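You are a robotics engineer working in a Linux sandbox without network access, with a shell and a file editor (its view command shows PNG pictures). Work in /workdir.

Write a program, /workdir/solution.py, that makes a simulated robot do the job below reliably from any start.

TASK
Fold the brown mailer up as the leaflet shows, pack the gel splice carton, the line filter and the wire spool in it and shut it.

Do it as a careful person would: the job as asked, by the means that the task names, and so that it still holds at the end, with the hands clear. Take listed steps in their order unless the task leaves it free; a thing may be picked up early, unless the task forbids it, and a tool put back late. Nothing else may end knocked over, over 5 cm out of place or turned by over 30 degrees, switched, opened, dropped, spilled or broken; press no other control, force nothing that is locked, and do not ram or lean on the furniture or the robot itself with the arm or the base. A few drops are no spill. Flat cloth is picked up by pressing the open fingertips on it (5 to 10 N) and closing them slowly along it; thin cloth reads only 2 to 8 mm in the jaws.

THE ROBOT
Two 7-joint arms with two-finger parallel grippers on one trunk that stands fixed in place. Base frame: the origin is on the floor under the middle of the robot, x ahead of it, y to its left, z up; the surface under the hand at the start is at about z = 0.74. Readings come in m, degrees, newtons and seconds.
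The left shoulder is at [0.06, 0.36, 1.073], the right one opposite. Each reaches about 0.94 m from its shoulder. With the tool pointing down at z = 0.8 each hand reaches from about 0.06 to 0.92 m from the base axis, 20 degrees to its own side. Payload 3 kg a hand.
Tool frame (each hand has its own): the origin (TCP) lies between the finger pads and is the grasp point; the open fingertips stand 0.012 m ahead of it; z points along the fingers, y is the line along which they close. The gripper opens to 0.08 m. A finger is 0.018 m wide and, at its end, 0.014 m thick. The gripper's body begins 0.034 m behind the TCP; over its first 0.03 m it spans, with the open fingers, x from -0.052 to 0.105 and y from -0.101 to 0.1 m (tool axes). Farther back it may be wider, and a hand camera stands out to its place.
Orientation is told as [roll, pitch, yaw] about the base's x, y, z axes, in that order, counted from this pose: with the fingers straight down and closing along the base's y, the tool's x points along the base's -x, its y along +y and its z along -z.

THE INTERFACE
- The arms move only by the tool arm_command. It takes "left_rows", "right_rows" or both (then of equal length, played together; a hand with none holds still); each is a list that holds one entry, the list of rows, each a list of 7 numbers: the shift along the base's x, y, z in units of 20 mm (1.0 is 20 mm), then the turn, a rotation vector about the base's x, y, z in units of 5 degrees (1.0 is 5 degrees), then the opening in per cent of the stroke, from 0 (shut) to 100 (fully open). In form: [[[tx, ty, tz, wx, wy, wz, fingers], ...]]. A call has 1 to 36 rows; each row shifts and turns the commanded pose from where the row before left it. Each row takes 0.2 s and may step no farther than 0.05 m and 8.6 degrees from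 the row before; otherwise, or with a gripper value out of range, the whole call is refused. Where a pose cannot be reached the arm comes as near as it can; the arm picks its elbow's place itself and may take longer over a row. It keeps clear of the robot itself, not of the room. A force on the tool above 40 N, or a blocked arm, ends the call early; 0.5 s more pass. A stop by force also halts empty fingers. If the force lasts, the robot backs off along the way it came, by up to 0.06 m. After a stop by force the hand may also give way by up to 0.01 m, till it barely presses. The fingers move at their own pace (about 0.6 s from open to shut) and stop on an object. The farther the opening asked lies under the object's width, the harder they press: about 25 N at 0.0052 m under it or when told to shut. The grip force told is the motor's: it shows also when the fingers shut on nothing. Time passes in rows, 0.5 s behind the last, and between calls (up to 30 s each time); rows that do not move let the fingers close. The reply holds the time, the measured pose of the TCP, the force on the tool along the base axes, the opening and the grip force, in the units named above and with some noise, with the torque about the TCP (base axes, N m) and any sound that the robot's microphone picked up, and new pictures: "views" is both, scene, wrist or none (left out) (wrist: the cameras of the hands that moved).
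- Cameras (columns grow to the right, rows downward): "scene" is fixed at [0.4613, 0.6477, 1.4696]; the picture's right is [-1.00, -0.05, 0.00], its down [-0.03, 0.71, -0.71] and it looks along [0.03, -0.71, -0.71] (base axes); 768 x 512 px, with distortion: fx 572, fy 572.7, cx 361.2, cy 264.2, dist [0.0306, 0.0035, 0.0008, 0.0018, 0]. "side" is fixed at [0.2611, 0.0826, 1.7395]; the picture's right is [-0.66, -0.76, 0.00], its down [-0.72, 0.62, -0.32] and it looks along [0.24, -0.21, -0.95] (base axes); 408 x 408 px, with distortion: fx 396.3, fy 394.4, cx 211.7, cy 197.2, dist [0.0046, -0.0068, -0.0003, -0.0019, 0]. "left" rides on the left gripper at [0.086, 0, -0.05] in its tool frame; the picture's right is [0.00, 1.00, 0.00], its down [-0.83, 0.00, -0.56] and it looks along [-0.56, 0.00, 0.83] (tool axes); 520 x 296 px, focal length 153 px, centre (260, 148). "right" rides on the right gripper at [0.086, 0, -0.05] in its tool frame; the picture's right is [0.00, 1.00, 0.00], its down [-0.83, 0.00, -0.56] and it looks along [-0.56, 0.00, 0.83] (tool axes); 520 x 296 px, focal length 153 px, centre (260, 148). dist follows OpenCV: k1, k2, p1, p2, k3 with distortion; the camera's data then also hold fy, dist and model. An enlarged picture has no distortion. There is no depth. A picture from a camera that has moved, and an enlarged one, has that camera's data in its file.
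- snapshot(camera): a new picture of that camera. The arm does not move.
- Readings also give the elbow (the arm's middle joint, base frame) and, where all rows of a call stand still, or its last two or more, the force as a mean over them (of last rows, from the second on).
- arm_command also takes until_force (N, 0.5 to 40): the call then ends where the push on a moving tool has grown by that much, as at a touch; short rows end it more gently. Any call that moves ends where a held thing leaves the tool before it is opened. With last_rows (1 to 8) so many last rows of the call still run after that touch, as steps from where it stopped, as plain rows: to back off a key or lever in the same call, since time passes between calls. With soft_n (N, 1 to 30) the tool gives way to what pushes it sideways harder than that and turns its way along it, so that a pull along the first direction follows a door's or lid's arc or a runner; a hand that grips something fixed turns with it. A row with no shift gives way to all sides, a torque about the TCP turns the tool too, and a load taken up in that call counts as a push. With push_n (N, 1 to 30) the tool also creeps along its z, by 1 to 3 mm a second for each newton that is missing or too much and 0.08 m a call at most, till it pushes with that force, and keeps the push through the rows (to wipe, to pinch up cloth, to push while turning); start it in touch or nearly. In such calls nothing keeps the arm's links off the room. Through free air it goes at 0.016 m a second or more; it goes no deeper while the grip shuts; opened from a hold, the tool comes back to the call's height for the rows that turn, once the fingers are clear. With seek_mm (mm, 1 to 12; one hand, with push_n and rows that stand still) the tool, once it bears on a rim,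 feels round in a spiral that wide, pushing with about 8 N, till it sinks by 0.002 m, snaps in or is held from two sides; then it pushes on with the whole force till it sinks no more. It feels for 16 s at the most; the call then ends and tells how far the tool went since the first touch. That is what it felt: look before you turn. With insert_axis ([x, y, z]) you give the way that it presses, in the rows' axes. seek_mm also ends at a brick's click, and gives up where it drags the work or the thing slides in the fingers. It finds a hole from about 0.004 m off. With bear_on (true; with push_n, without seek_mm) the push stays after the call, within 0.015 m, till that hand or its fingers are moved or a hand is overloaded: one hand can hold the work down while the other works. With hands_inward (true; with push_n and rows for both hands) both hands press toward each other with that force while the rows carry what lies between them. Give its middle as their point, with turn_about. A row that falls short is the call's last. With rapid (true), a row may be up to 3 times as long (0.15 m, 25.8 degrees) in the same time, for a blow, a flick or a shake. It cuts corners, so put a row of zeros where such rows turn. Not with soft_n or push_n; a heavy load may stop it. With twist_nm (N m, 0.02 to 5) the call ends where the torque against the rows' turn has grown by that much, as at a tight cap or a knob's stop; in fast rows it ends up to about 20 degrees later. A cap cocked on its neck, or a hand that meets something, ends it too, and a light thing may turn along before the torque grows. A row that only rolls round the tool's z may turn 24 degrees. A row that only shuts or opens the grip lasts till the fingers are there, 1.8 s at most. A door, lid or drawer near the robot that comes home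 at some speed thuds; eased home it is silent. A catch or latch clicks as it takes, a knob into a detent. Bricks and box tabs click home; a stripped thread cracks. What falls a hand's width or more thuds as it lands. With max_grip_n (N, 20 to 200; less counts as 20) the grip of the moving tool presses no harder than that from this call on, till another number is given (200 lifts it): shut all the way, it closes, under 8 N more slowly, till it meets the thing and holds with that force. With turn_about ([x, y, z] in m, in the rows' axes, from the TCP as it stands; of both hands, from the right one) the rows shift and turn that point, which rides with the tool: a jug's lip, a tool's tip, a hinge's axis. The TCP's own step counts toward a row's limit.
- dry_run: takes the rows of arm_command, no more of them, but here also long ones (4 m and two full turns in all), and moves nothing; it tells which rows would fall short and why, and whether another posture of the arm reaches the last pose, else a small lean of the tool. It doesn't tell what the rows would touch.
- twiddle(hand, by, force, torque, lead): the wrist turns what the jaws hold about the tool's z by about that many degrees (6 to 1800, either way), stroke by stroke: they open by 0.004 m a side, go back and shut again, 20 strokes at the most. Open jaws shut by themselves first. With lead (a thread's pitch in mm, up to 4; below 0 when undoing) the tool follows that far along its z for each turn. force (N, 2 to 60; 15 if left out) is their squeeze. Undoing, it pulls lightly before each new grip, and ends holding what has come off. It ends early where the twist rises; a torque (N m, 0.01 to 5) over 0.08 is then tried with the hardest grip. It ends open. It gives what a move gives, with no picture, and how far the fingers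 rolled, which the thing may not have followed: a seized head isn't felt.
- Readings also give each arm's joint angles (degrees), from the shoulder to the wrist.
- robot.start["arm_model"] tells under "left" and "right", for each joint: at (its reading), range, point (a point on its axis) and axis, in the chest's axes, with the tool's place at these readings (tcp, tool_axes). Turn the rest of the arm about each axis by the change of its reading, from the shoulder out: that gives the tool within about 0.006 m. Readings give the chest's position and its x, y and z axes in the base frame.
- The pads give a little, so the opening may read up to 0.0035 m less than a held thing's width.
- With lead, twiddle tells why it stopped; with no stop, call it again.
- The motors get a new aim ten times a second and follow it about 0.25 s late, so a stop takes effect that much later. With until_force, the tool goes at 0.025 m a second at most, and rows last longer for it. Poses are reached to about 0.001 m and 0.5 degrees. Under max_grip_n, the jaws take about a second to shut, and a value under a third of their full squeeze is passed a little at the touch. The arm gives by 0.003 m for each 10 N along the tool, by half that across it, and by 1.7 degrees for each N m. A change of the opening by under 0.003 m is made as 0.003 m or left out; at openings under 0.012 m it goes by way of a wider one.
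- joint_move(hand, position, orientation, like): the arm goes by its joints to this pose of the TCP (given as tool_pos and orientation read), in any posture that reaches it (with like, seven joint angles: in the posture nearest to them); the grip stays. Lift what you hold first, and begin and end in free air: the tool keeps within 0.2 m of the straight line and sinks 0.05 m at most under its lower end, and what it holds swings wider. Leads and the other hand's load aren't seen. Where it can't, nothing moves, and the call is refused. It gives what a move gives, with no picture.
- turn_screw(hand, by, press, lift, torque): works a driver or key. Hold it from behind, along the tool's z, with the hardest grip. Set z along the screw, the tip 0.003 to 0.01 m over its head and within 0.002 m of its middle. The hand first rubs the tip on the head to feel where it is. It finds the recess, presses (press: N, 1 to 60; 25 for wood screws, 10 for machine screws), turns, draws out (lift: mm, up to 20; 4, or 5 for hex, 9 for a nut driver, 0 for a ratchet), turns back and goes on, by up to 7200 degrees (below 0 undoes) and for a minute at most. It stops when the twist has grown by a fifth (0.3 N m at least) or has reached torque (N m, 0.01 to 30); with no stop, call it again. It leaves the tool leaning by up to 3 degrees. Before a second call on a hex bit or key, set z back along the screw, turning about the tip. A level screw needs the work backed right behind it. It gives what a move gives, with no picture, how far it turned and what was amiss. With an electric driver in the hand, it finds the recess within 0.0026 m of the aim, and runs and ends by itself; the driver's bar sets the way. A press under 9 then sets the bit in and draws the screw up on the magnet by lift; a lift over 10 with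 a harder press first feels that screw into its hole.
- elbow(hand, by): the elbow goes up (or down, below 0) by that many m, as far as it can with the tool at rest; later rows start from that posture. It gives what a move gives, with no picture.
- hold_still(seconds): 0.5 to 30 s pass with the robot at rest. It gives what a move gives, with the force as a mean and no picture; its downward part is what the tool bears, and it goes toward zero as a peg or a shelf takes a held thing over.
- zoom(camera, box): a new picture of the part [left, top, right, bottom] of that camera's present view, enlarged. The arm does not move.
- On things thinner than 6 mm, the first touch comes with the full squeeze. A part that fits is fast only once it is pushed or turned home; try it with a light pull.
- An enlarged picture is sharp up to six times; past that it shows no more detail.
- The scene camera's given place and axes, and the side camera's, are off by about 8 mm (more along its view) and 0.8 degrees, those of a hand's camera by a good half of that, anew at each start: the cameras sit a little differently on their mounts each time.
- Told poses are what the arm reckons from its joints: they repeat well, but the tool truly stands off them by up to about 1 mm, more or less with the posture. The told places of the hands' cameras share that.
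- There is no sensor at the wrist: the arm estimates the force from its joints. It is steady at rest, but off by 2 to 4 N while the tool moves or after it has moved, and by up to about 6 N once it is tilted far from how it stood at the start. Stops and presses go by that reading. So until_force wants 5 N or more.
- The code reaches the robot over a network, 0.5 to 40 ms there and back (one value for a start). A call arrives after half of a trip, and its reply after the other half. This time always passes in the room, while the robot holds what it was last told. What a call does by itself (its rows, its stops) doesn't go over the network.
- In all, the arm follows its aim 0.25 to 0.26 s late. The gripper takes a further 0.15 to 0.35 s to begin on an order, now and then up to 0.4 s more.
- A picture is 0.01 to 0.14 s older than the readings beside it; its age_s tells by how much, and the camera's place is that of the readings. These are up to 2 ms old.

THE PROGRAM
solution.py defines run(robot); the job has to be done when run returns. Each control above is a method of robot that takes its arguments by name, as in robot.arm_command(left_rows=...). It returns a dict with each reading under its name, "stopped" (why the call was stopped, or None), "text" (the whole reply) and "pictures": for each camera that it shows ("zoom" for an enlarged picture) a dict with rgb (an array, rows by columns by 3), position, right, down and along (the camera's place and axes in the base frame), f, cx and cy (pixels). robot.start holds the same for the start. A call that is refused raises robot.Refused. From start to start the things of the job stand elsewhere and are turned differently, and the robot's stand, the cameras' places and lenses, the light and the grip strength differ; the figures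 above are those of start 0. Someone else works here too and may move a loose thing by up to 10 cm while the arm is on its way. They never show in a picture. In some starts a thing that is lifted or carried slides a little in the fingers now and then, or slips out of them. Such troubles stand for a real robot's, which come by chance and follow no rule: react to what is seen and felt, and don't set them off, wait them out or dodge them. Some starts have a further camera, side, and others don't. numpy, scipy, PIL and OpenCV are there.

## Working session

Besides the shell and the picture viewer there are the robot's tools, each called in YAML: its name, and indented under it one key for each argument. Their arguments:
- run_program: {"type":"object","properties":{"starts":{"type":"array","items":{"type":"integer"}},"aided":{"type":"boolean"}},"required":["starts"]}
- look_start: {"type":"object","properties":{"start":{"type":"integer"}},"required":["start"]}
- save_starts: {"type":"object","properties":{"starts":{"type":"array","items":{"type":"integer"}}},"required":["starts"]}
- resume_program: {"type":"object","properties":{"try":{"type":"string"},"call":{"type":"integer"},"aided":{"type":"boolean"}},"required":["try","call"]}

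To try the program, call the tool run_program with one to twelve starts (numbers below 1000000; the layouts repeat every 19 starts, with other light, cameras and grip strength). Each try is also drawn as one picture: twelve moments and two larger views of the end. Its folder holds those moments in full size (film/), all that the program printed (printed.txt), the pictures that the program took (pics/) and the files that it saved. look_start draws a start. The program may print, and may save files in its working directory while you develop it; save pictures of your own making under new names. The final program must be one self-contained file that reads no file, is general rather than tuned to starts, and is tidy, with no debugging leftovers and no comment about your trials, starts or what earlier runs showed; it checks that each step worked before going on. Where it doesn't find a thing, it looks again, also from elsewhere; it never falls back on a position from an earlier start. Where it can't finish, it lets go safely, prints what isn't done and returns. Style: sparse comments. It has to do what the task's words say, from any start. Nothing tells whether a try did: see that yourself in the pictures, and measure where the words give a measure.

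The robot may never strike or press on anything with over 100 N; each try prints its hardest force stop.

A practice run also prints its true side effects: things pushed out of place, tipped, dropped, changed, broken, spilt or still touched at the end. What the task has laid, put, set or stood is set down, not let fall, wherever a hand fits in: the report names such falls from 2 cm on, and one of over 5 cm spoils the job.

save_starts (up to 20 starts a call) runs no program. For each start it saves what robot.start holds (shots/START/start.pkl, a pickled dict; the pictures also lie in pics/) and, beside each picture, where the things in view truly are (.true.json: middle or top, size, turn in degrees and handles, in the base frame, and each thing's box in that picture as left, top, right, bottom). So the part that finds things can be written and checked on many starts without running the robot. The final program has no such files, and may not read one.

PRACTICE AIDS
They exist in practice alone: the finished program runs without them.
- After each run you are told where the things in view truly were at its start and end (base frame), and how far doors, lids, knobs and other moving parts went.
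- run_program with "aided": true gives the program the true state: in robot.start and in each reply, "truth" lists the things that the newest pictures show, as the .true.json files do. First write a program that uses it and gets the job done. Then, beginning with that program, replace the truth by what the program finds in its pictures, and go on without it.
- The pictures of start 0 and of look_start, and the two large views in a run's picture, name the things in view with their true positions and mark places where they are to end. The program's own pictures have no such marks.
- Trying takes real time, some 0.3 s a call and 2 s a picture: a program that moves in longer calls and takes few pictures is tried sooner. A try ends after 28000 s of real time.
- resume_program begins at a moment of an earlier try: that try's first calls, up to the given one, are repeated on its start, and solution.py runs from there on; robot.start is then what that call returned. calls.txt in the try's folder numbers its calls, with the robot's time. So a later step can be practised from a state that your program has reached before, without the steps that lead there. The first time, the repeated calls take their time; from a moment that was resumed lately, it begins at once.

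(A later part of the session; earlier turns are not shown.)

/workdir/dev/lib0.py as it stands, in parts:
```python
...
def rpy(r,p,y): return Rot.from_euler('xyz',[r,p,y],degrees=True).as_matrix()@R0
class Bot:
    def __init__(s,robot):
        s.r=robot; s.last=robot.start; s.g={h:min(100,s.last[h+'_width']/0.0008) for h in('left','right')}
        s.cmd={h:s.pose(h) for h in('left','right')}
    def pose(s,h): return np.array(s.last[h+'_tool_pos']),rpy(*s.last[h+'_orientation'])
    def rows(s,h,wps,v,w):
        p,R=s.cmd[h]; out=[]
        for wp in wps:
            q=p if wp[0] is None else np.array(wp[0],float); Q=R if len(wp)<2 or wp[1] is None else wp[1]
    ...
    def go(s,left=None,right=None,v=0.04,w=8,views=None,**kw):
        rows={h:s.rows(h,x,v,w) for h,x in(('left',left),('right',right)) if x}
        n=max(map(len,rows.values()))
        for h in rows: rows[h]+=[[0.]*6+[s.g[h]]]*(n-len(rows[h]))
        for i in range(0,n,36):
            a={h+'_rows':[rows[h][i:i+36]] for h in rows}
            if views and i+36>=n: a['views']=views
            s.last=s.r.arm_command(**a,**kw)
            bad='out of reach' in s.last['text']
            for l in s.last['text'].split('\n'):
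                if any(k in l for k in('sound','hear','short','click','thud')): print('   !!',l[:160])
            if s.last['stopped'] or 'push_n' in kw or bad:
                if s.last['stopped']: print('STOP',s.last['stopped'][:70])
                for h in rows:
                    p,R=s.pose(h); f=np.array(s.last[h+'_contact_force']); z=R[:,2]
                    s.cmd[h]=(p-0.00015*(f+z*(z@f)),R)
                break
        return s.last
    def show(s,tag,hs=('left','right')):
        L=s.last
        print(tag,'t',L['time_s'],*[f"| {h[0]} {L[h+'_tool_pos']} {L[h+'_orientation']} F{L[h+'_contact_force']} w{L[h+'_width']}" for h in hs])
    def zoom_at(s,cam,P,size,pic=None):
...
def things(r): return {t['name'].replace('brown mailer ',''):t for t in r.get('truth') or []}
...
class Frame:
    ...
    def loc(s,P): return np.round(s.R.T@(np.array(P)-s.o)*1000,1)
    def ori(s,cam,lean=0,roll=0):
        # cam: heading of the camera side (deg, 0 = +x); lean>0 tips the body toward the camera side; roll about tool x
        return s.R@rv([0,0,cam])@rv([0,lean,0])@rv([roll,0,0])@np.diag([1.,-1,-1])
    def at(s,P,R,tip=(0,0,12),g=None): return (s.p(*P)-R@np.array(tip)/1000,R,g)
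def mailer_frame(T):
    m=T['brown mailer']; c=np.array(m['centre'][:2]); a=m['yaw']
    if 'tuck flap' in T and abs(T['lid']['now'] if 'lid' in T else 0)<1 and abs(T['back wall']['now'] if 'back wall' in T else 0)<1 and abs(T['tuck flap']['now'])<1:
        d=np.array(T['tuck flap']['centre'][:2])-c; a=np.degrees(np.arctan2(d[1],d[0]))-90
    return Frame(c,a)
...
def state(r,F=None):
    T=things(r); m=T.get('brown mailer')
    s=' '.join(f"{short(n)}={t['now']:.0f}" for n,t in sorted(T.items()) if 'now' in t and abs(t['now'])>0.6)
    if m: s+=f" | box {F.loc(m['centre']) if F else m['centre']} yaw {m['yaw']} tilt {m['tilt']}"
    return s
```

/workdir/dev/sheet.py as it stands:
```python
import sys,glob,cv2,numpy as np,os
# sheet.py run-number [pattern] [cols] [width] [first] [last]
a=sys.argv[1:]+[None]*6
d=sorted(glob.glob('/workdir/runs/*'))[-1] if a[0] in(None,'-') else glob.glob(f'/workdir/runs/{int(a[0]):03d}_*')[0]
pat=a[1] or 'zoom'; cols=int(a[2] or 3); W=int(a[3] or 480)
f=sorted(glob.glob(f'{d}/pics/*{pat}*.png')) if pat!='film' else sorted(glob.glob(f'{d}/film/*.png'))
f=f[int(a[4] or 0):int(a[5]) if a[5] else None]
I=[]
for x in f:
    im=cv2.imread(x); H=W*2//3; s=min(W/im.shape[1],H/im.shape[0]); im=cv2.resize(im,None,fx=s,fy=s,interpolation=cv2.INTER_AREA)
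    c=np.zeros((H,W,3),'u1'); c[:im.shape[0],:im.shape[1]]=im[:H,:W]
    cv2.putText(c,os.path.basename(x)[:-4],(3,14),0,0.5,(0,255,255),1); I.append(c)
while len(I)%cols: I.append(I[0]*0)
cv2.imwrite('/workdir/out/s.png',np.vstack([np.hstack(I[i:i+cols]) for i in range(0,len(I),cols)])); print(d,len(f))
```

run_program:
  starts: [4]
  aided: true

```text
start 4: the program ran to its end; ended at 34 s after 33 calls; force stops 1, the hardest at 40 N; side effects: none; picture: runs/012_start4/film.png
truly, at the start (base frame, m): brown mailer middle [0.464, 0.012, 0.741], turned -88.0 degrees; gel splice carton middle [0.421, -0.313, 0.748], turned -17.0 degrees; brown mailer inside top [0.468, 0.012, 0.743], turned -88.0 degrees; line filter middle [0.62, -0.296, 0.749], turned -141.0 degrees; wire spool middle [0.692, 0.205, 0.748], turned -13.0 degrees; brown mailer left lid wing middle [0.629, 0.118, 0.741], turned to 0.0 degrees (shut 90.0, open 0.0); brown mailer left back ear middle [0.544, 0.122, 0.741], turned to 0.0 degrees (shut 90.0, open 0.0); brown mailer right inner wall middle [0.469, -0.183, 0.741], turned to -0.0 degrees (shut 90.0, open 0.0); brown mailer left inner wall middle [0.458, 0.207, 0.741], turned to -0.0 degrees (shut 90.0, open 0.0); brown mailer left wall top middle [0.459, 0.171, 0.741], turned to -0.0 degrees (shut 90.0, open 0.0); brown mailer lid middle [0.632, 0.017, 0.741], turned to -0.0 degrees (shut 90.0, open 0.0); leaflet middle [0.918, 0.078, 0.873], turned -87.0 degrees; brown mailer left outer wall middle [0.46, 0.134, 0.741], turned to -0.0 degrees (shut 90.0, open 0.0); brown mailer tuck flap middle [0.712, 0.019, 0.741], turned to -0.0 degrees (shut 90.0, open 0.0); brown mailer right wall top middle [0.468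, -0.147, 0.741], turned to -0.0 degrees (shut 90.0, open 0.0); splice tray middle [0.685, 0.475, 0.745], turned -1.0 degrees
truly, at the end (base frame, m): brown mailer middle [0.465, 0.013, 0.742], turned -88.0 degrees; gel splice carton middle [0.421, -0.313, 0.748], turned -17.0 degrees; brown mailer inside top [0.469, 0.013, 0.743], turned -88.0 degrees; line filter middle [0.62, -0.296, 0.749], turned -141.0 degrees; wire spool middle [0.692, 0.205, 0.748], turned -13.0 degrees; brown mailer front wall middle [0.38, 0.01, 0.742], turned to 0.3 degrees (shut 90.0, open 0.0); brown mailer right front ear middle [0.384, -0.097, 0.742], turned to 0.2 degrees (shut 90.0, open 0.0); brown mailer left front ear middle [0.378, 0.118, 0.742], turned to 0.3 degrees (shut 90.0, open 0.0); brown mailer right outer wall middle [0.468, -0.109, 0.742], turned to 0.0 degrees (shut 90.0, open 0.0); brown mailer right wall top middle [0.469, -0.146, 0.742], turned to -0.0 degrees (shut 90.0, open 0.0); brown mailer left outer wall middle [0.461, 0.135, 0.742], turned to 0.0 degrees (shut 90.0, open 0.0); brown mailer right inner wall middle [0.47, -0.182, 0.742], turned to -0.0 degrees (shut 90.0, open 0.0); brown mailer back wall middle [0.55, 0.015, 0.742], turned to -0.0 degrees (shut 90.0, open 0.0); brown mailer right back ear middle [0.551, -0.092, 0.742], turned to 0.1 degrees (shut 90.0, open 0.0); brown mailer left wall top middle [0.46, 0.172, 0.742], turned to 0.0 degrees (shut 90.0, open 0.0); brown mailer left back ear middle [0.545, 0.123, 0.742], turned to 0.0 degrees (shut 90.0, open 0.0)
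truly, parts that move: brown mailer left lid wing turns from 90 (shut) to 0 (open) degrees: 0 at the start, 0 to 0 on the way, 0 at the end; brown mailer left back ear turns from 90 (shut) to 0 (open) degrees: 0 at the start, 0 to 0 on the way, 0 at the end; brown mailer right inner wall turns from 90 (shut) to 0 (open) degrees: -0 at the start, -0 to -0 on the way, -0 at the end; brown mailer left inner wall turns from 90 (shut) to 0 (open) degrees: -0 at the start, -0 to -0 on the way, -0 at the end; brown mailer left wall top turns from 90 (shut) to 0 (open) degrees: -0 at the start, -0 to -0 on the way, 0 at the end; brown mailer lid turns from 90 (shut) to 0 (open) degrees: -0 at the start, -0 to -0 on the way, -0 at the end; brown mailer left outer wall turns from 90 (shut) to 0 (open) degrees: -0 at the start, -0 to 0.3 on the way, 0 at the end; brown mailer tuck flap turns from 90 (shut) to 0 (open) degrees: -0 at the start, -0 to -0 on the way, -0 at the end
STOP stopped in row 4 (right hand): the force on the tool changed by as muc
touch [-0.3 -0.8  3. ] [ 30.2 -79.4  14.2] 0.0801 0.1 0.0  | box [0. 0. 1.] yaw -88.0 tilt 0
press [ 2.5 -1.6 13.6] [ 30.1 -79.   13.8] 0.0799 0.1 0.0  | box [0. 0. 1.] yaw -88.0 tilt 0
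77 [ 4.2 -5.3 15.3] [ 29.7 -78.8  13.8] 0.0785 6.0 0.0  | box [-1.  0.  1.] yaw -88.0 tilt 0
74 [ 2.9 -6.6 13.5] [ 29.2 -77.5  14.1] 0.0748 4.9 0.2  | box [-0.9  3.   1. ] yaw -88.0 tilt 0
STOP stopped in row 2 (right hand): the force on the tool passed its limit 
(1, 74) [ 0.1 -1.6  0.1] [ 29.7 -77.   14.4] 0.0737 0.1 0.2  | box [-0.9  5.   2. ] yaw -88.0 tilt 0
(4, 74) [ 2.3 -3.3 11.4] [ 28.6 -74.7  17.4] 0.073 0.1 0.2  | box [-1.8  6.1  1. ] yaw -88.0 tilt 0
(8, 74) [ 5.2 -3.3 11.9] [ 28.6 -73.5  20.6] 0.073 0.1 0.2  | box [-1.8  6.1  1. ] yaw -88.0 tilt 0
(12, 71) [ 2.4 -2.7 11.5] [ 28.5 -70.8  23.2] 0.0693 0.1 0.2  | box [-1.9  5.1  1. ] yaw -88.0 tilt 0
(18, 71) [ 2.8 -6.  14.4] [ 28.8 -68.2  27.8] 0.0691 0.1 0.2  | box [-1.9  5.1  1. ] yaw -88.0 tilt 0
(24, 68) [ 3.2 -5.2 14.3] [ 28.2 -64.3  31.8] 0.0669 0.1 0.2  | box [-1.9  5.1  1. ] yaw -88.0 tilt 0
(30, 68) [ 3.1 -4.3 14.3] [ 28.8 -61.   35.3] 0.0667 0.1 0.2  | box [-1.9  5.1  1. ] yaw -88.0 tilt 0
(36, 65) [ 1.7 -3.7 16.8] [ 28.4 -56.2  37.9] 0.0634 0.0 0.2  | box [-1.9  5.1  1. ] yaw -88.0 tilt 0
open [ 3.3 -3.5 17.6] [ 28.4 -61.9  42.2] 0.0783 0.1 0.3  | box [-1.9  5.1  1. ] yaw -88.0 tilt 0
away [3.  0.3 0. ] [  30.1 -125.3  108.6] 0.0801 0.2 0.3  | box [-1.  1.  2.] yaw -88.0 tilt 0
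later [3.  0.3 0. ] [  30.1 -125.3  108.6] 0.0801 0.2 0.3  | box [-1.  1.  2.] yaw -88.0 tilt 0
```

```bash
cd /workdir; python3 dev/sheet.py - zoom 5 300
```

```text
/workdir/runs/012_start4 15
```

View /workdir/out/s.png

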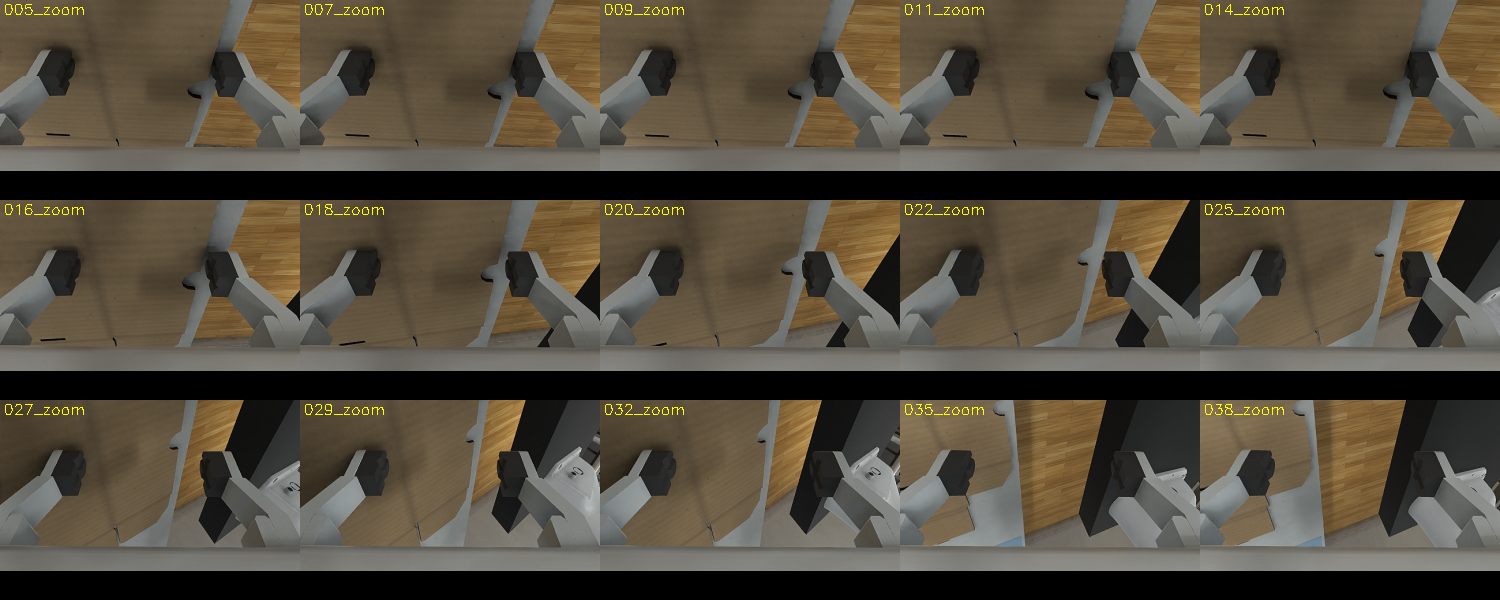

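```bash
cd /workdir; cat > dev/e5.py <<'E'
def run(robot):
    b=Bot(robot); T=things(robot.start); F=mailer_frame(T)
    def frc(): return np.round(F.R.T@np.array(b.last['right_contact_force']),1)
    def look(tag):
        b.zoom_at('right',b.pose('right')[0],0.14); t=things(b.zl); a=t.get('front wall',{}).get('now',-1); print(tag,frc(),F.loc(b.pose('right')[0]),b.last['right_width'],b.last['right_grasp_force'],a,state(b.zl,F)); return a
    b.go(left=[F.at((-300,-5,300),F.ori(90+180),g=0)],right=[F.at((30,-80,150),F.ori(0),g=100)])
    X=35
    def P(w,roll,z,y=-26.5): return F.at((X,y,z),F.ori(0,0,-roll),tip=(0,-w/2-12,12),g=w/0.8)
    b.go(right=[P(80,-1.2,20),P(80,-1.2,6)]); b.go(right=[P(80,-1.2,0)],v=0.001,until_force=5); look('touch')
    b.go(right=[P(80,-1.0,-4)],v=0.001); look('press')
    b.go(right=[P(76.5,-1.0,-4)]); look('77')
    for roll,w in((1,76.5),(4,76.5),(8,73),(12,73),(18,70),(24,70),(30,67),(36,64)):
        b.go(right=[P(w,roll,-4)],w=1); look((roll,w))
    b.go(right=[P(80,36,-4)]); b.go(right=[P(80,36,-4)]); look('open')
    b.go(right=[P(80,36,5,-40),P(80,36,40,-80),P(80,20,80,-80)]); look('away')
    robot.hold_still(seconds=10); look('later')
E
cat dev/lib0.py dev/e5.py > solution.py
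```

```text
(no output)
```

run_program:
  starts: [7]
  aided: true

```text
start 7: the program ran to its end; ended at 36 s after 31 calls; force stops 0; side effects: none; picture: runs/013_start7/film.png
truly, at the start (base frame, m): brown mailer middle [0.491, 0.126, 0.741], turned -83.0 degrees; gel splice carton middle [0.481, -0.224, 0.748], turned 7.0 degrees; brown mailer inside top [0.495, 0.127, 0.743], turned -83.0 degrees; line filter middle [0.631, -0.098, 0.749], turned 33.0 degrees; wire spool middle [0.671, 0.369, 0.748], turned -129.0 degrees; brown mailer left inner wall middle [0.467, 0.319, 0.741], turned to -0.0 degrees (shut 90.0, open 0.0); brown mailer left wall top middle [0.471, 0.284, 0.741], turned to -0.0 degrees (shut 90.0, open 0.0); brown mailer left back ear middle [0.56, 0.243, 0.741], turned to 0.0 degrees (shut 90.0, open 0.0); brown mailer left lid wing middle [0.645, 0.248, 0.741], turned to 0.0 degrees (shut 90.0, open 0.0); brown mailer left outer wall middle [0.476, 0.247, 0.741], turned to -0.0 degrees (shut 90.0, open 0.0); brown mailer right inner wall middle [0.515, -0.067, 0.741], turned to -0.0 degrees (shut 90.0, open 0.0); brown mailer right wall top middle [0.51, -0.032, 0.741], turned to -0.0 degrees (shut 90.0, open 0.0); brown mailer left front ear middle [0.395, 0.223, 0.741], turned to -0.0 degrees (shut 90.0, open 0.0); splice tray middle [0.685, 0.575, 0.745], turned -1.0 degrees; brown mailer back wall middle [0.575, 0.137, 0.741], turned to -0.0 degrees (shut 90.0, open 0.0); brown mailer right outer wall middle [0.506, 0.005, 0.741], turned to -0.0 degrees (shut 90.0, open 0.0)
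truly, at the end (base frame, m): brown mailer middle [0.491, 0.126, 0.742], turned -83.0 degrees; gel splice carton middle [0.481, -0.224, 0.748], turned 7.0 degrees; brown mailer inside top [0.495, 0.127, 0.743], turned -83.0 degrees; line filter middle [0.631, -0.098, 0.749], turned 33.0 degrees; wire spool middle [0.671, 0.369, 0.748], turned -129.0 degrees; brown mailer front wall middle [0.407, 0.116, 0.742], turned to 0.4 degrees (shut 90.0, open 0.0); brown mailer right front ear middle [0.422, 0.009, 0.742], turned to 0.1 degrees (shut 90.0, open 0.0); brown mailer left front ear middle [0.395, 0.223, 0.742], turned to 0.0 degrees (shut 90.0, open 0.0); brown mailer right outer wall middle [0.506, 0.005, 0.742], turned to 0.1 degrees (shut 90.0, open 0.0); brown mailer right wall top middle [0.511, -0.031, 0.742], turned to -0.0 degrees (shut 90.0, open 0.0); brown mailer left outer wall middle [0.476, 0.247, 0.742], turned to 0.4 degrees (shut 90.0, open 0.0); brown mailer right inner wall middle [0.515, -0.067, 0.742], turned to -0.0 degrees (shut 90.0, open 0.0); brown mailer back wall middle [0.576, 0.137, 0.742], turned to 0.0 degrees (shut 90.0, open 0.0); brown mailer right back ear middle [0.587, 0.03, 0.742], turned to 0.1 degrees (shut 90.0, open 0.0); brown mailer left wall top middle [0.472, 0.284, 0.742], turned to 0.0 degrees (shut 90.0, open 0.0); brown mailer left back ear middle [0.561, 0.243, 0.742], turned to 0.4 degrees (shut 90.0, open 0.0)
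truly, parts that move: brown mailer left inner wall turns from 90 (shut) to 0 (open) degrees: -0 at the start, -0 to -0 on the way, -0 at the end; brown mailer left wall top turns from 90 (shut) to 0 (open) degrees: -0 at the start, -0 to -0 on the way, 0 at the end; brown mailer left back ear turns from 90 (shut) to 0 (open) degrees: 0 at the start, 0 to 0.4 on the way, 0.4 at the end; brown mailer left lid wing turns from 90 (shut) to 0 (open) degrees: 0 at the start, 0 to 0 on the way, 0 at the end; brown mailer left outer wall turns from 90 (shut) to 0 (open) degrees: -0 at the start, -0 to 0.4 on the way, 0.4 at the end; brown mailer right inner wall turns from 90 (shut) to 0 (open) degrees: -0 at the start, -0 to -0 on the way, -0 at the end; brown mailer right wall top turns from 90 (shut) to 0 (open) degrees: -0 at the start, -0 to -0 on the way, -0 at the end; brown mailer left front ear turns from 90 (shut) to 0 (open) degrees: -0 at the start, -0 to -0 on the way, 0 at the end
STOP stopped in row 5 (right hand): the force on the tool changed by as muc
touch [1.  1.1 1. ] [ 35.4 -78.5  15.9] 0.08 0.0 -0.0  | box [0. 0. 2.] yaw -83.0 tilt 0
press [ 5.3 -1.8 17.1] [ 34.9 -78.   14.7] 0.08 0.0 -0.2  | box [0. 0. 2.] yaw -83.0 tilt 0
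77 [ 3.4 -6.3 17.8] [ 34.5 -77.8  14.7] 0.0763 0.4 -0.0  | box [-0.9  1.1  2. ] yaw -83.0 tilt 0
(1, 76.5) [ 1.1 -4.1 11.7] [ 34.  -76.5  14.8] 0.0754 0.1 0.0  | box [-0.9  1.1  1. ] yaw -83.0 tilt 0
(4, 76.5) [-1.3 -3.  11.4] [ 34.2 -74.9  16.8] 0.0757 0.0 0.0  | box [-0.7  2.1  1. ] yaw -83.0 tilt 0
(8, 73) [ 0.2 -3.8 11.2] [ 34.2 -72.6  19.7] 0.0719 0.2 0.1  | box [-0.9  1.1  1. ] yaw -83.0 tilt 0
(12, 73) [ 1.1 -2.7 10.6] [ 34.1 -71.   23.1] 0.0719 0.0 0.1  | box [-0.7  2.1  1. ] yaw -83.0 tilt 0
(18, 70) [ 0.3 -3.3 12.4] [ 34.2 -67.1  27.4] 0.0696 0.1 0.1  | box [-0.7  2.1  1. ] yaw -83.0 tilt 0
(24, 70) [-1.5 -2.3 12.9] [ 34.  -63.2  31.6] 0.0696 0.0 0.1  | box [-0.6  3.1  1. ] yaw -83.0 tilt 0
(30, 67) [ 1.3 -2.4 14.2] [ 34.1 -58.4  35. ] 0.065 0.0 0.1  | box [-0.7  2.1  1. ] yaw -83.0 tilt 0
(36, 64) [ 1.3 -5.6 16.5] [ 34.2 -54.3  37.8] 0.0644 0.1 0.1  | box [-0.7  2.1  1. ] yaw -83.0 tilt 0
open [-0.2 -2.5 14.4] [ 34.4 -59.9  41.9] 0.078 0.0 0.4  | box [-0.7  2.1  1. ] yaw -83.0 tilt 0
away [-0.3  1.8 -0.7] [  35.7 -124.3  109.7] 0.08 0.0 0.4  | box [0. 0. 2.] yaw -83.0 tilt 0
later [-0.3  1.8 -0.7] [  35.7 -124.3  109.7] 0.08 0.0 0.4  | box [0. 0. 2.] yaw -83.0 tilt 0
```

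```bash
cd /workdir; cat > dev/e6.py <<'E'
def run(robot):
    b=Bot(robot); T=things(robot.start); F=mailer_frame(T)
    def frc(h='right'): return np.round(F.R.T@np.array(b.last[h+'_contact_force']),1)
    def look(tag):
        b.zoom_at('scene',F.p(0,-40,40),0.4); print(tag,frc(),F.loc(b.pose('right')[0]),state(b.zl,F))
    RL=F.ori(89,24); RR=F.ori(-90,0)
    b.go(left=[F.at((-120,20,200),F.ori(180),g=30),F.at((0,20,100),RL),F.at((0,20,8),RL)],right=[F.at((0,-200,150),RR,g=0)])
    b.go(left=[(None,)]*8,push_n=10,bear_on=True); b.show('d')
    p=b.cmd['left'][0]
    b.go(left=[(p-F.R[:,1]*0.035,)],v=0.004); print(frc('left'),F.loc(b.pose('left')[0])); look('dragged')
    F.o[:2]=things(b.zl)['brown mailer']['centre'][:2]
    b.go(left=[(None,)]*4,push_n=22,bear_on=True)
    def arc(a,r,x=30): return (x,-51.5-r*np.cos(np.radians(a)),r*np.sin(np.radians(a)))
    def P(a,r,lean): return F.at(arc(a,r),F.ori(-90,lean),tip=(-9,0,12))
    b.go(right=[P(10,100,45),P(-8,85,45),P(-8,58,45)])
    for top in (20,45,70,90,110):
        b.go(right=[P(a,58,min(max(a,45),60)) for a in list(range(0,top,10))+[top]]); look(top)
        b.go(right=[P(a,58,min(max(a,45),60)) for a in list(range(top,0,-10))+[-5]]); look('rel')
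    robot.hold_still(seconds=20); look('later')
E
cat dev/lib0.py dev/e6.py > solution.py
```

```text
(no output)
```

run_program:
  starts: [4]
  aided: true

```text
start 4: the program ran to its end; ended at 48 s after 28 calls; force stops 2, the hardest at 50 N; side effects: none; picture: runs/014_start4/film.png
truly, at the start (base frame, m): brown mailer middle [0.464, 0.012, 0.741], turned -88.0 degrees; gel splice carton middle [0.421, -0.313, 0.748], turned -17.0 degrees; brown mailer inside top [0.468, 0.012, 0.743], turned -88.0 degrees; line filter middle [0.62, -0.296, 0.749], turned -141.0 degrees; wire spool middle [0.692, 0.205, 0.748], turned -13.0 degrees; brown mailer left lid wing middle [0.629, 0.118, 0.741], turned to 0.0 degrees (shut 90.0, open 0.0); brown mailer left back ear middle [0.544, 0.122, 0.741], turned to 0.0 degrees (shut 90.0, open 0.0); brown mailer right inner wall middle [0.469, -0.183, 0.741], turned to -0.0 degrees (shut 90.0, open 0.0); brown mailer left inner wall middle [0.458, 0.207, 0.741], turned to -0.0 degrees (shut 90.0, open 0.0); brown mailer left wall top middle [0.459, 0.171, 0.741], turned to -0.0 degrees (shut 90.0, open 0.0); brown mailer lid middle [0.632, 0.017, 0.741], turned to -0.0 degrees (shut 90.0, open 0.0); leaflet middle [0.918, 0.078, 0.873], turned -87.0 degrees; brown mailer left outer wall middle [0.46, 0.134, 0.741], turned to -0.0 degrees (shut 90.0, open 0.0); brown mailer tuck flap middle [0.712, 0.019, 0.741], turned to -0.0 degrees (shut 90.0, open 0.0); brown mailer right wall top middle [0.468, -0.147, 0.741], turned to -0.0 degrees (shut 90.0, open 0.0); splice tray middle [0.685, 0.475, 0.745], turned -1.0 degrees
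truly, at the end (base frame, m): brown mailer middle [0.433, 0.007, 0.742], turned -89.0 degrees; gel splice carton middle [0.421, -0.313, 0.748], turned -17.0 degrees; brown mailer inside top [0.437, 0.007, 0.743], turned -89.0 degrees; line filter middle [0.62, -0.296, 0.749], turned -141.0 degrees; wire spool middle [0.692, 0.205, 0.748], turned -13.0 degrees; brown mailer front wall middle [0.348, 0.005, 0.742], turned to -1.3 degrees (shut 90.0, open 0.0); brown mailer back wall middle [0.518, 0.009, 0.742], turned to 0.2 degrees (shut 90.0, open 0.0); brown mailer right front ear middle [0.352, -0.102, 0.742], turned to 1.4 degrees (shut 90.0, open 0.0); brown mailer left outer wall middle [0.43, 0.129, 0.742], turned to -0.1 degrees (shut 90.0, open 0.0); brown mailer left back ear middle [0.514, 0.117, 0.742], turned to 0.3 degrees (shut 90.0, open 0.0); brown mailer right outer wall middle [0.436, -0.115, 0.742], turned to -0.1 degrees (shut 90.0, open 0.0); brown mailer right back ear middle [0.519, -0.098, 0.742], turned to 0.0 degrees (shut 90.0, open 0.0); brown mailer left front ear middle [0.347, 0.113, 0.742], turned to 0.7 degrees (shut 90.0, open 0.0); brown mailer lid middle [0.602, 0.011, 0.742], turned to 0.3 degrees (shut 90.0, open 0.0); brown mailer right wall top middle [0.437, -0.152, 0.742], turned to 0.1 degrees (shut 90.0, open 0.0); brown mailer left wall top middle [0.43, 0.166, 0.742], turned to -0.0 degrees (shut 90.0, open 0.0)
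truly, parts that move: brown mailer left lid wing turns from 90 (shut) to 0 (open) degrees: 0 at the start, 0 to 0 on the way, 0 at the end; brown mailer left back ear turns from 90 (shut) to 0 (open) degrees: 0 at the start, 0 to 0.3 on the way, 0.3 at the end; brown mailer right inner wall turns from 90 (shut) to 0 (open) degrees: -0 at the start, -0 to -0 on the way, -0 at the end; brown mailer left inner wall turns from 90 (shut) to 0 (open) degrees: -0 at the start, -0 to -0 on the way, -0 at the end; brown mailer left wall top turns from 90 (shut) to 0 (open) degrees: -0 at the start, -0 to -0 on the way, -0 at the end; brown mailer lid turns from 90 (shut) to 0 (open) degrees: -0 at the start, -0 to 0.3 on the way, 0.3 at the end; brown mailer left outer wall turns from 90 (shut) to 0 (open) degrees: -0 at the start, -0.1 to 0.2 on the way, -0.1 at the end; brown mailer tuck flap turns from 90 (shut) to 0 (open) degrees: -0 at the start, -0 to -0 on the way, -0 at the end

   !! right hand out of reach, approached as far as the arm can: row 6 (row 6: the arm would meet the robot's body; short by 0.011 m and 3.0 degrees)
   !! right hand out of reach, approached as far as the arm can: row 1 (row 1: the arm would meet the robot's body; short by 0.025 m and 2.0 degrees)
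20 [-0.9 -1.4  0.9] [  27.7 -165.3   30.6]  | box [-0. -1.  1.] yaw -89.0 tilt 0
   !! right hand out of reach, approached as far as the arm can: row 1 (row 1: the arm would meet the robot's body; short by 0.018 m and 1.0 degrees)
rel [-1.6 -2.3  1. ] [  27.8 -161.    29.7]  | box [-0. -1.  1.] yaw -89.0 tilt 0
   !! right hand out of reach, approached as far as the arm can: row 1 (row 1: the arm would meet the robot's body; short by 0.023 m and 2.0 degrees)
45 [-1.6 -2.3  1.1] [  27.9 -161.1   29.8]  | box [-0. -1.  1.] yaw -89.0 tilt 0
STOP stopped in row 7 (right hand): the force on the tool passed its limit 
rel [-2.9 -2.5  2.1] [  29.6 -127.1   10.6] FW=-1 RFE=1 | box [1. 1. 2.] yaw -88.0 tilt 0
   !! right hand out of reach, approached as far as the arm can: row 8 (row 8: the arm would meet the robot's body; short by 0.004 m and 5.0 degrees)
70 [-2.3 -1.4  0.6] [ 29.4 -98.4  46.5] FW=-1 RFE=1 | box [1.1 4.  2. ] yaw -88.0 tilt 0
   !! right hand out of reach, approached as far as the arm can: row 1 (row 1: the arm would meet the robot's body; short by 0.013 m and 5.0 degrees)
rel [-2.1 -1.4  0.7] [ 29.3 -98.4  46.5] FW=-1 RFE=1 | box [1.1 4.  2. ] yaw -88.0 tilt 0
   !! right hand out of reach, approached as far as the arm can: row 9 (row 9: the arm would meet the robot's body; short by 0.004 m and 5.0 degrees)
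90 [-1.6 -1.6 -0.1] [  30.1 -100.    48.1] FW=-1 RFE=1 | box [2.  0.9 2. ] yaw -88.0 tilt 0
   !! right hand out of reach, approached as far as the arm can: row 2 (row 2: the arm would meet the robot's body; short by 0.004 m and 0.0 degrees)
rel [-2.5 -0.6 -0.1] [ 29.5 -72.7  54.8] FW=-1 RFE=1 | box [2.  0.9 2. ] yaw -88.0 tilt 0
STOP stopped in row 4 (right hand): the force on the tool passed its limit 
110 [-0.9 -1.2  5.9] [  31.  -114.    17.8] FW=-2 LFE=1 RFE=1 | box [ 3.9 -3.1  2. ] yaw -89.0 tilt 0
   !! right hand out of reach, approached as far as the arm can: row 5 (row 5: the arm would meet the robot's body; short by 0.004 m and 0.0 degrees)
rel [-1.5 -1.7 -1.1] [ 30.1 -73.2  55.8] FW=-1 LFE=1 RFE=1 | box [ 3.9 -2.1  2. ] yaw -89.0 tilt 0
later [-1.5 -1.7 -1.1] [ 30.1 -73.2  55.8] FW=-1 LFE=1 RFE=1 | box [ 3.9 -2.1  2. ] yaw -89.0 tilt 0
```

```bash
cd /workdir; python3 - <<'E'
s=open('dev/lib0.py').read()
s=s.replace("                break\n        return s.last","                if bad or (s.last['stopped'] and 'limit' in s.last['stopped']): raise Abort()\n                break\n        return s.last")
s=s.replace("class Bot:","class Abort(Exception): pass\ndef run(robot):\n    try: main(robot)\n    except Abort: print('ABORT')\nclass Bot:")
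open('dev/lib0.py','w').write(s)
s=open('dev/e6.py').read()
s=s.replace('def run','def main').replace('0.035','0.024').replace("[P(10,100,45),P(-8,85,45),P(-8,58,45)]","[P(10,85,25),P(-14,80,25),P(-14,64,25),P(-7,63,25),P(0,62,25),P(10,61,30)]").replace("min(max(a,45),60)","min(max(a,30),55)").replace("range(0,top,10)","range(10,top,10)").replace("+[-5]","+[3]")
open('dev/e6.py','w').write(s)
E
cat dev/lib0.py dev/e6.py > solution.py
```

```text
(no output)
```

run_program:
  starts: [4]
  aided: true

```text
start 4: the program ran to its end; ended at 59 s after 28 calls; force stops 0; side effects: mailer is still touched; picture: runs/015_start4/film.png
truly, at the start (base frame, m): brown mailer middle [0.464, 0.012, 0.741], turned -88.0 degrees; gel splice carton middle [0.421, -0.313, 0.748], turned -17.0 degrees; brown mailer inside top [0.468, 0.012, 0.743], turned -88.0 degrees; line filter middle [0.62, -0.296, 0.749], turned -141.0 degrees; wire spool middle [0.692, 0.205, 0.748], turned -13.0 degrees; brown mailer left lid wing middle [0.629, 0.118, 0.741], turned to 0.0 degrees (shut 90.0, open 0.0); brown mailer left back ear middle [0.544, 0.122, 0.741], turned to 0.0 degrees (shut 90.0, open 0.0); brown mailer right inner wall middle [0.469, -0.183, 0.741], turned to -0.0 degrees (shut 90.0, open 0.0); brown mailer left inner wall middle [0.458, 0.207, 0.741], turned to -0.0 degrees (shut 90.0, open 0.0); brown mailer left wall top middle [0.459, 0.171, 0.741], turned to -0.0 degrees (shut 90.0, open 0.0); brown mailer lid middle [0.632, 0.017, 0.741], turned to -0.0 degrees (shut 90.0, open 0.0); leaflet middle [0.918, 0.078, 0.873], turned -87.0 degrees; brown mailer left outer wall middle [0.46, 0.134, 0.741], turned to -0.0 degrees (shut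 90.0, open 0.0); brown mailer tuck flap middle [0.712, 0.019, 0.741], turned to -0.0 degrees (shut 90.0, open 0.0); brown mailer right wall top middle [0.468, -0.147, 0.741], turned to -0.0 degrees (shut 90.0, open 0.0); splice tray middle [0.685, 0.475, 0.745], turned -1.0 degrees
truly, at the end (base frame, m): brown mailer middle [0.443, 0.011, 0.741], turned -88.0 degrees; gel splice carton middle [0.421, -0.313, 0.748], turned -17.0 degrees; brown mailer inside top [0.447, 0.011, 0.743], turned -88.0 degrees; line filter middle [0.62, -0.296, 0.749], turned -141.0 degrees; wire spool middle [0.692, 0.205, 0.748], turned -13.0 degrees; brown mailer front wall middle [0.373, 0.009, 0.769], turned to 54.9 degrees (shut 90.0, open 0.0); brown mailer back wall middle [0.529, 0.013, 0.742], turned to 0.1 degrees (shut 90.0, open 0.0); brown mailer right front ear middle [0.376, -0.099, 0.768], turned to 0.0 degrees (shut 90.0, open 0.0); brown mailer right back ear middle [0.53, -0.095, 0.742], turned to 0.0 degrees (shut 90.0, open 0.0); brown mailer right outer wall middle [0.447, -0.111, 0.741], turned to 0.0 degrees (shut 90.0, open 0.0); brown mailer left back ear middle [0.524, 0.12, 0.742], turned to 0.0 degrees (shut 90.0, open 0.0); brown mailer left outer wall middle [0.44, 0.133, 0.742], turned to 0.0 degrees (shut 90.0, open 0.0); brown mailer left front ear middle [0.371, 0.116, 0.768], turned to 0.0 degrees (shut 90.0, open 0.0); brown mailer lid middle [0.612, 0.015, 0.742], turned to -0.0 degrees (shut 90.0, open 0.0); brown mailer right wall top middle [0.448, -0.148, 0.742], turned to -0.0 degrees (shut 90.0, open 0.0); brown mailer left wall top middle [0.439, 0.169, 0.742], turned to -0.0 degrees (shut 90.0, open 0.0)
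truly, parts that move: brown mailer left lid wing turns from 90 (shut) to 0 (open) degrees: 0 at the start, 0 to 0 on the way, 0 at the end; brown mailer left back ear turns from 90 (shut) to 0 (open) degrees: 0 at the start, 0 to 0 on the way, 0 at the end; brown mailer right inner wall turns from 90 (shut) to 0 (open) degrees: -0 at the start, -0 to -0 on the way, -0 at the end; brown mailer left inner wall turns from 90 (shut) to 0 (open) degrees: -0 at the start, -0 to -0 on the way, -0 at the end; brown mailer left wall top turns from 90 (shut) to 0 (open) degrees: -0 at the start, -0 to -0 on the way, -0 at the end; brown mailer lid turns from 90 (shut) to 0 (open) degrees: -0 at the start, -0 to -0 on the way, -0 at the end; brown mailer left outer wall turns from 90 (shut) to 0 (open) degrees: -0 at the start, -0 to -0 on the way, 0 at the end; brown mailer tuck flap turns from 90 (shut) to 0 (open) degrees: -0 at the start, -0 to -0 on the way, -0 at the end
d t 8.1 | l [0.4884, 0.012, 0.7573] [0.0, -23.8, -179.5] F[-0.3, -0.9, 10.4] w0.0238 | r [0.2634, 0.0068, 0.9024] [-0.1, 0.0, 1.5] F[-1.2, -0.5, 0.2] w0.0
[ 0.5  4.  12.3] [ 1.   2.6 17.3]
dragged [ 0.4 -1.2  0.2] [  -0.5 -200.7  162.3]  | box [  0.4 -20.    1. ] yaw -89.0 tilt 0
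20 [ 0.5 -8.8 -1.5] [  30.  -122.9   27. ] FW=24 | box [0. 0. 1.] yaw -89.0 tilt 0
rel [-1.7 -5.8  1.4] [  29.6 -125.    10. ] FW=12 | box [0. 0. 1.] yaw -89.0 tilt 0
45 [ 0.3 -3.2 -2.4] [  29.8 -107.9   44.2] FW=45 | box [0. 0. 1.] yaw -89.0 tilt 0
rel [-0.8 -1.1  2.1] [  29.6 -123.5    9.7] FW=20 | box [0. 0. 1.] yaw -88.0 tilt 0
70 [-1.5 -4.4 -1.4] [ 30.1 -87.4  55.4] FW=71 | box [0. 0. 1.] yaw -88.0 tilt 0
rel [-1.6 -0.6  0.6] [  30.2 -124.     9.6] FW=33 | box [0. 0. 1.] yaw -88.0 tilt 0
90 [-2.9 -4.4  0.3] [ 29.6 -67.4  58.7] FW=91 | box [0. 0. 1.] yaw -88.0 tilt 0
rel [-0.5 -0.4  1.8] [  29.6 -123.4   10. ] FW=44 | box [0. 0. 1.] yaw -88.0 tilt 0
110 [-2.5 -4.9  1.5] [ 29.3 -47.5  55.6] FW=111 | box [0. 0. 1.] yaw -88.0 tilt 0
rel [-1.8 -0.7  1.4] [  29.3 -123.8   10.1] FW=55 | box [0. 0. 1.] yaw -88.0 tilt 0
later [-1.8 -0.7  1.4] [  29.3 -123.8   10.1] FW=55 | box [-0. -1.  1.] yaw -88.0 tilt 0
```

```bash
cd /workdir; tail -3 runs/015*/calls.txt; cat > dev/e7.py <<'E'
def main(robot):
    b=Bot(robot); F=Frame([0.4435,0.011],-88.4)
    def frc(h='right'): return np.round(F.R.T@np.array(b.last[h+'_contact_force']),1)
    def look(tag):
        b.zoom_at('scene',F.p(0,-20,30),0.4); print(tag,frc(),F.loc(b.pose('right')[0]),state(b.zl,F))
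    RL=F.ori(180,20)
    b.go(left=[F.at((0,20,120),F.ori(89,24),g=80),F.at((-180,0,120),RL),F.at((-180,0,7),RL)])
    b.go(left=[(None,)]*8,push_n=25,bear_on=True)
    def arc(a,r,x=20): return (x,-51.5-r*np.cos(np.radians(a))-1.5*np.sin(np.radians(a)),1.5-1.5*np.cos(np.radians(a))+r*np.sin(np.radians(a)))
    def P(a,r):
        lean=np.interp(a,[30,60,110,150,170],[30,45,45,25,15])
        return F.at(arc(a,r),F.ori(-90,lean),tip=(np.interp(a,[125,145],[-8,8]),0,12))
    for top in (130,150,165,176):
        b.go(right=[P(a,54) for a in list(range(40,top,8))+[top]]); look(top)
        b.go(right=[P(a,54) for a in list(range(top,40,-12))+[40]]); look('rel')
    r=robot.dry_run(right_rows=[[[0,15,0,0,0,0,0],[0,0,5,0,0,0,0]]]); print(r['text'],list(r))
    # bend it back
    RR=F.ori(-90,0)
    b.go(right=[F.at((20,-110,90),RR),F.at((20,-20,90),RR),F.at((20,-20,50),RR)])
    for lo in (60,30):
        b.go(right=[F.at((20,-51.5-50*np.cos(np.radians(a))+10,3+50*np.sin(np.radians(a))),RR) for a in range(100,lo-1,-10)]); look(('back',lo))
        b.go(right=[F.at((20,-20,50),RR)],v=0.015); look('rel')
E
cat dev/lib0.py dev/e7.py > solution.py
```

```text
26 38.3 s zoom
27 58.8 s hold_still
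28 58.8 s zoom
```

resume_program:
  try: "015_start4"
  call: 28
  aided: true

```text
start 4: the program ran to its end; ended at 63 s after 1 calls; force stops 1, the hardest at 58 N; side effects: mailer left inner is still touched; picture: runs/016_start4/film.png
truly, at the start (base frame, m): brown mailer middle [0.464, 0.012, 0.741], turned -88.0 degrees; gel splice carton middle [0.421, -0.313, 0.748], turned -17.0 degrees; brown mailer inside top [0.468, 0.012, 0.743], turned -88.0 degrees; line filter middle [0.62, -0.296, 0.749], turned -141.0 degrees; wire spool middle [0.692, 0.205, 0.748], turned -13.0 degrees; brown mailer left lid wing middle [0.629, 0.118, 0.741], turned to 0.0 degrees (shut 90.0, open 0.0); brown mailer left back ear middle [0.544, 0.122, 0.741], turned to 0.0 degrees (shut 90.0, open 0.0); brown mailer right inner wall middle [0.469, -0.183, 0.741], turned to -0.0 degrees (shut 90.0, open 0.0); brown mailer left inner wall middle [0.458, 0.207, 0.741], turned to -0.0 degrees (shut 90.0, open 0.0); brown mailer left wall top middle [0.459, 0.171, 0.741], turned to -0.0 degrees (shut 90.0, open 0.0); brown mailer lid middle [0.632, 0.017, 0.741], turned to -0.0 degrees (shut 90.0, open 0.0); leaflet middle [0.918, 0.078, 0.873], turned -87.0 degrees; brown mailer left outer wall middle [0.46, 0.134, 0.741], turned to -0.0 degrees (shut 90.0, open 0.0); brown mailer tuck flap middle [0.712, 0.019, 0.741], turned to -0.0 degrees (shut 90.0, open 0.0); brown mailer right wall top middle [0.468, -0.147, 0.741], turned to -0.0 degrees (shut 90.0, open 0.0); splice tray middle [0.685, 0.475, 0.745], turned -1.0 degrees
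truly, at the end (base frame, m): brown mailer middle [0.443, 0.011, 0.742], turned -88.0 degrees; gel splice carton middle [0.421, -0.313, 0.748], turned -17.0 degrees; brown mailer inside top [0.447, 0.011, 0.743], turned -88.0 degrees; line filter middle [0.62, -0.296, 0.749], turned -141.0 degrees; wire spool middle [0.692, 0.205, 0.748], turned -13.0 degrees; brown mailer left inner wall middle [0.438, 0.205, 0.742], turned to 1.0 degrees (shut 90.0, open 0.0); brown mailer left wall top middle [0.439, 0.169, 0.742], turned to -1.1 degrees (shut 90.0, open 0.0); brown mailer front wall middle [0.373, 0.008, 0.769], turned to 54.8 degrees (shut 90.0, open 0.0); brown mailer left outer wall middle [0.44, 0.132, 0.742], turned to 0.0 degrees (shut 90.0, open 0.0); brown mailer right front ear middle [0.377, -0.099, 0.768], turned to 0.0 degrees (shut 90.0, open 0.0); brown mailer left front ear middle [0.37, 0.116, 0.768], turned to 0.0 degrees (shut 90.0, open 0.0); brown mailer left back ear middle [0.524, 0.121, 0.742], turned to 0.0 degrees (shut 90.0, open 0.0); brown mailer right outer wall middle [0.447, -0.111, 0.742], turned to 0.1 degrees (shut 90.0, open 0.0); brown mailer right wall top middle [0.448, -0.148, 0.742], turned to -0.0 degrees (shut 90.0, open 0.0); brown mailer left lid wing middle [0.608, 0.117, 0.742], turned to 0.0 degrees (shut 90.0, open 0.0); brown mailer right inner wall middle [0.449, -0.184, 0.742], turned to -0.0 degrees (shut 90.0, open 0.0)
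truly, parts that move: brown mailer left lid wing turns from 90 (shut) to 0 (open) degrees: 0 at the start, 0 to 0 on the way, 0 at the end; brown mailer left back ear turns from 90 (shut) to 0 (open) degrees: 0 at the start, 0 to 0 on the way, 0 at the end; brown mailer right inner wall turns from 90 (shut) to 0 (open) degrees: -0 at the start, -0 to -0 on the way, -0 at the end; brown mailer left inner wall turns from 90 (shut) to 0 (open) degrees: -0 at the start, -0 to 1 on the way, 1 at the end; brown mailer left wall top turns from 90 (shut) to 0 (open) degrees: -0 at the start, -1.1 to -0 on the way, -1.1 at the end; brown mailer lid turns from 90 (shut) to 0 (open) degrees: -0 at the start, -0 to -0 on the way, -0 at the end; brown mailer left outer wall turns from 90 (shut) to 0 (open) degrees: -0 at the start, -0 to -0 on the way, 0 at the end; brown mailer tuck flap turns from 90 (shut) to 0 (open) degrees: -0 at the start, -0 to -0 on the way, -0 at the end
STOP stopped in row 18 (left hand): the force on the tool passed its limit 
ABORT
```

```bash
cd /workdir; sed -i 's/F.at((-180,0,7),RL)\])/F.at((-180,0,20),RL),F.at((-180,0,12),RL),F.at((-180,0,9),RL)])/' dev/e7.py; cat dev/lib0.py dev/e7.py > solution.py
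```

```text
(no output)
```

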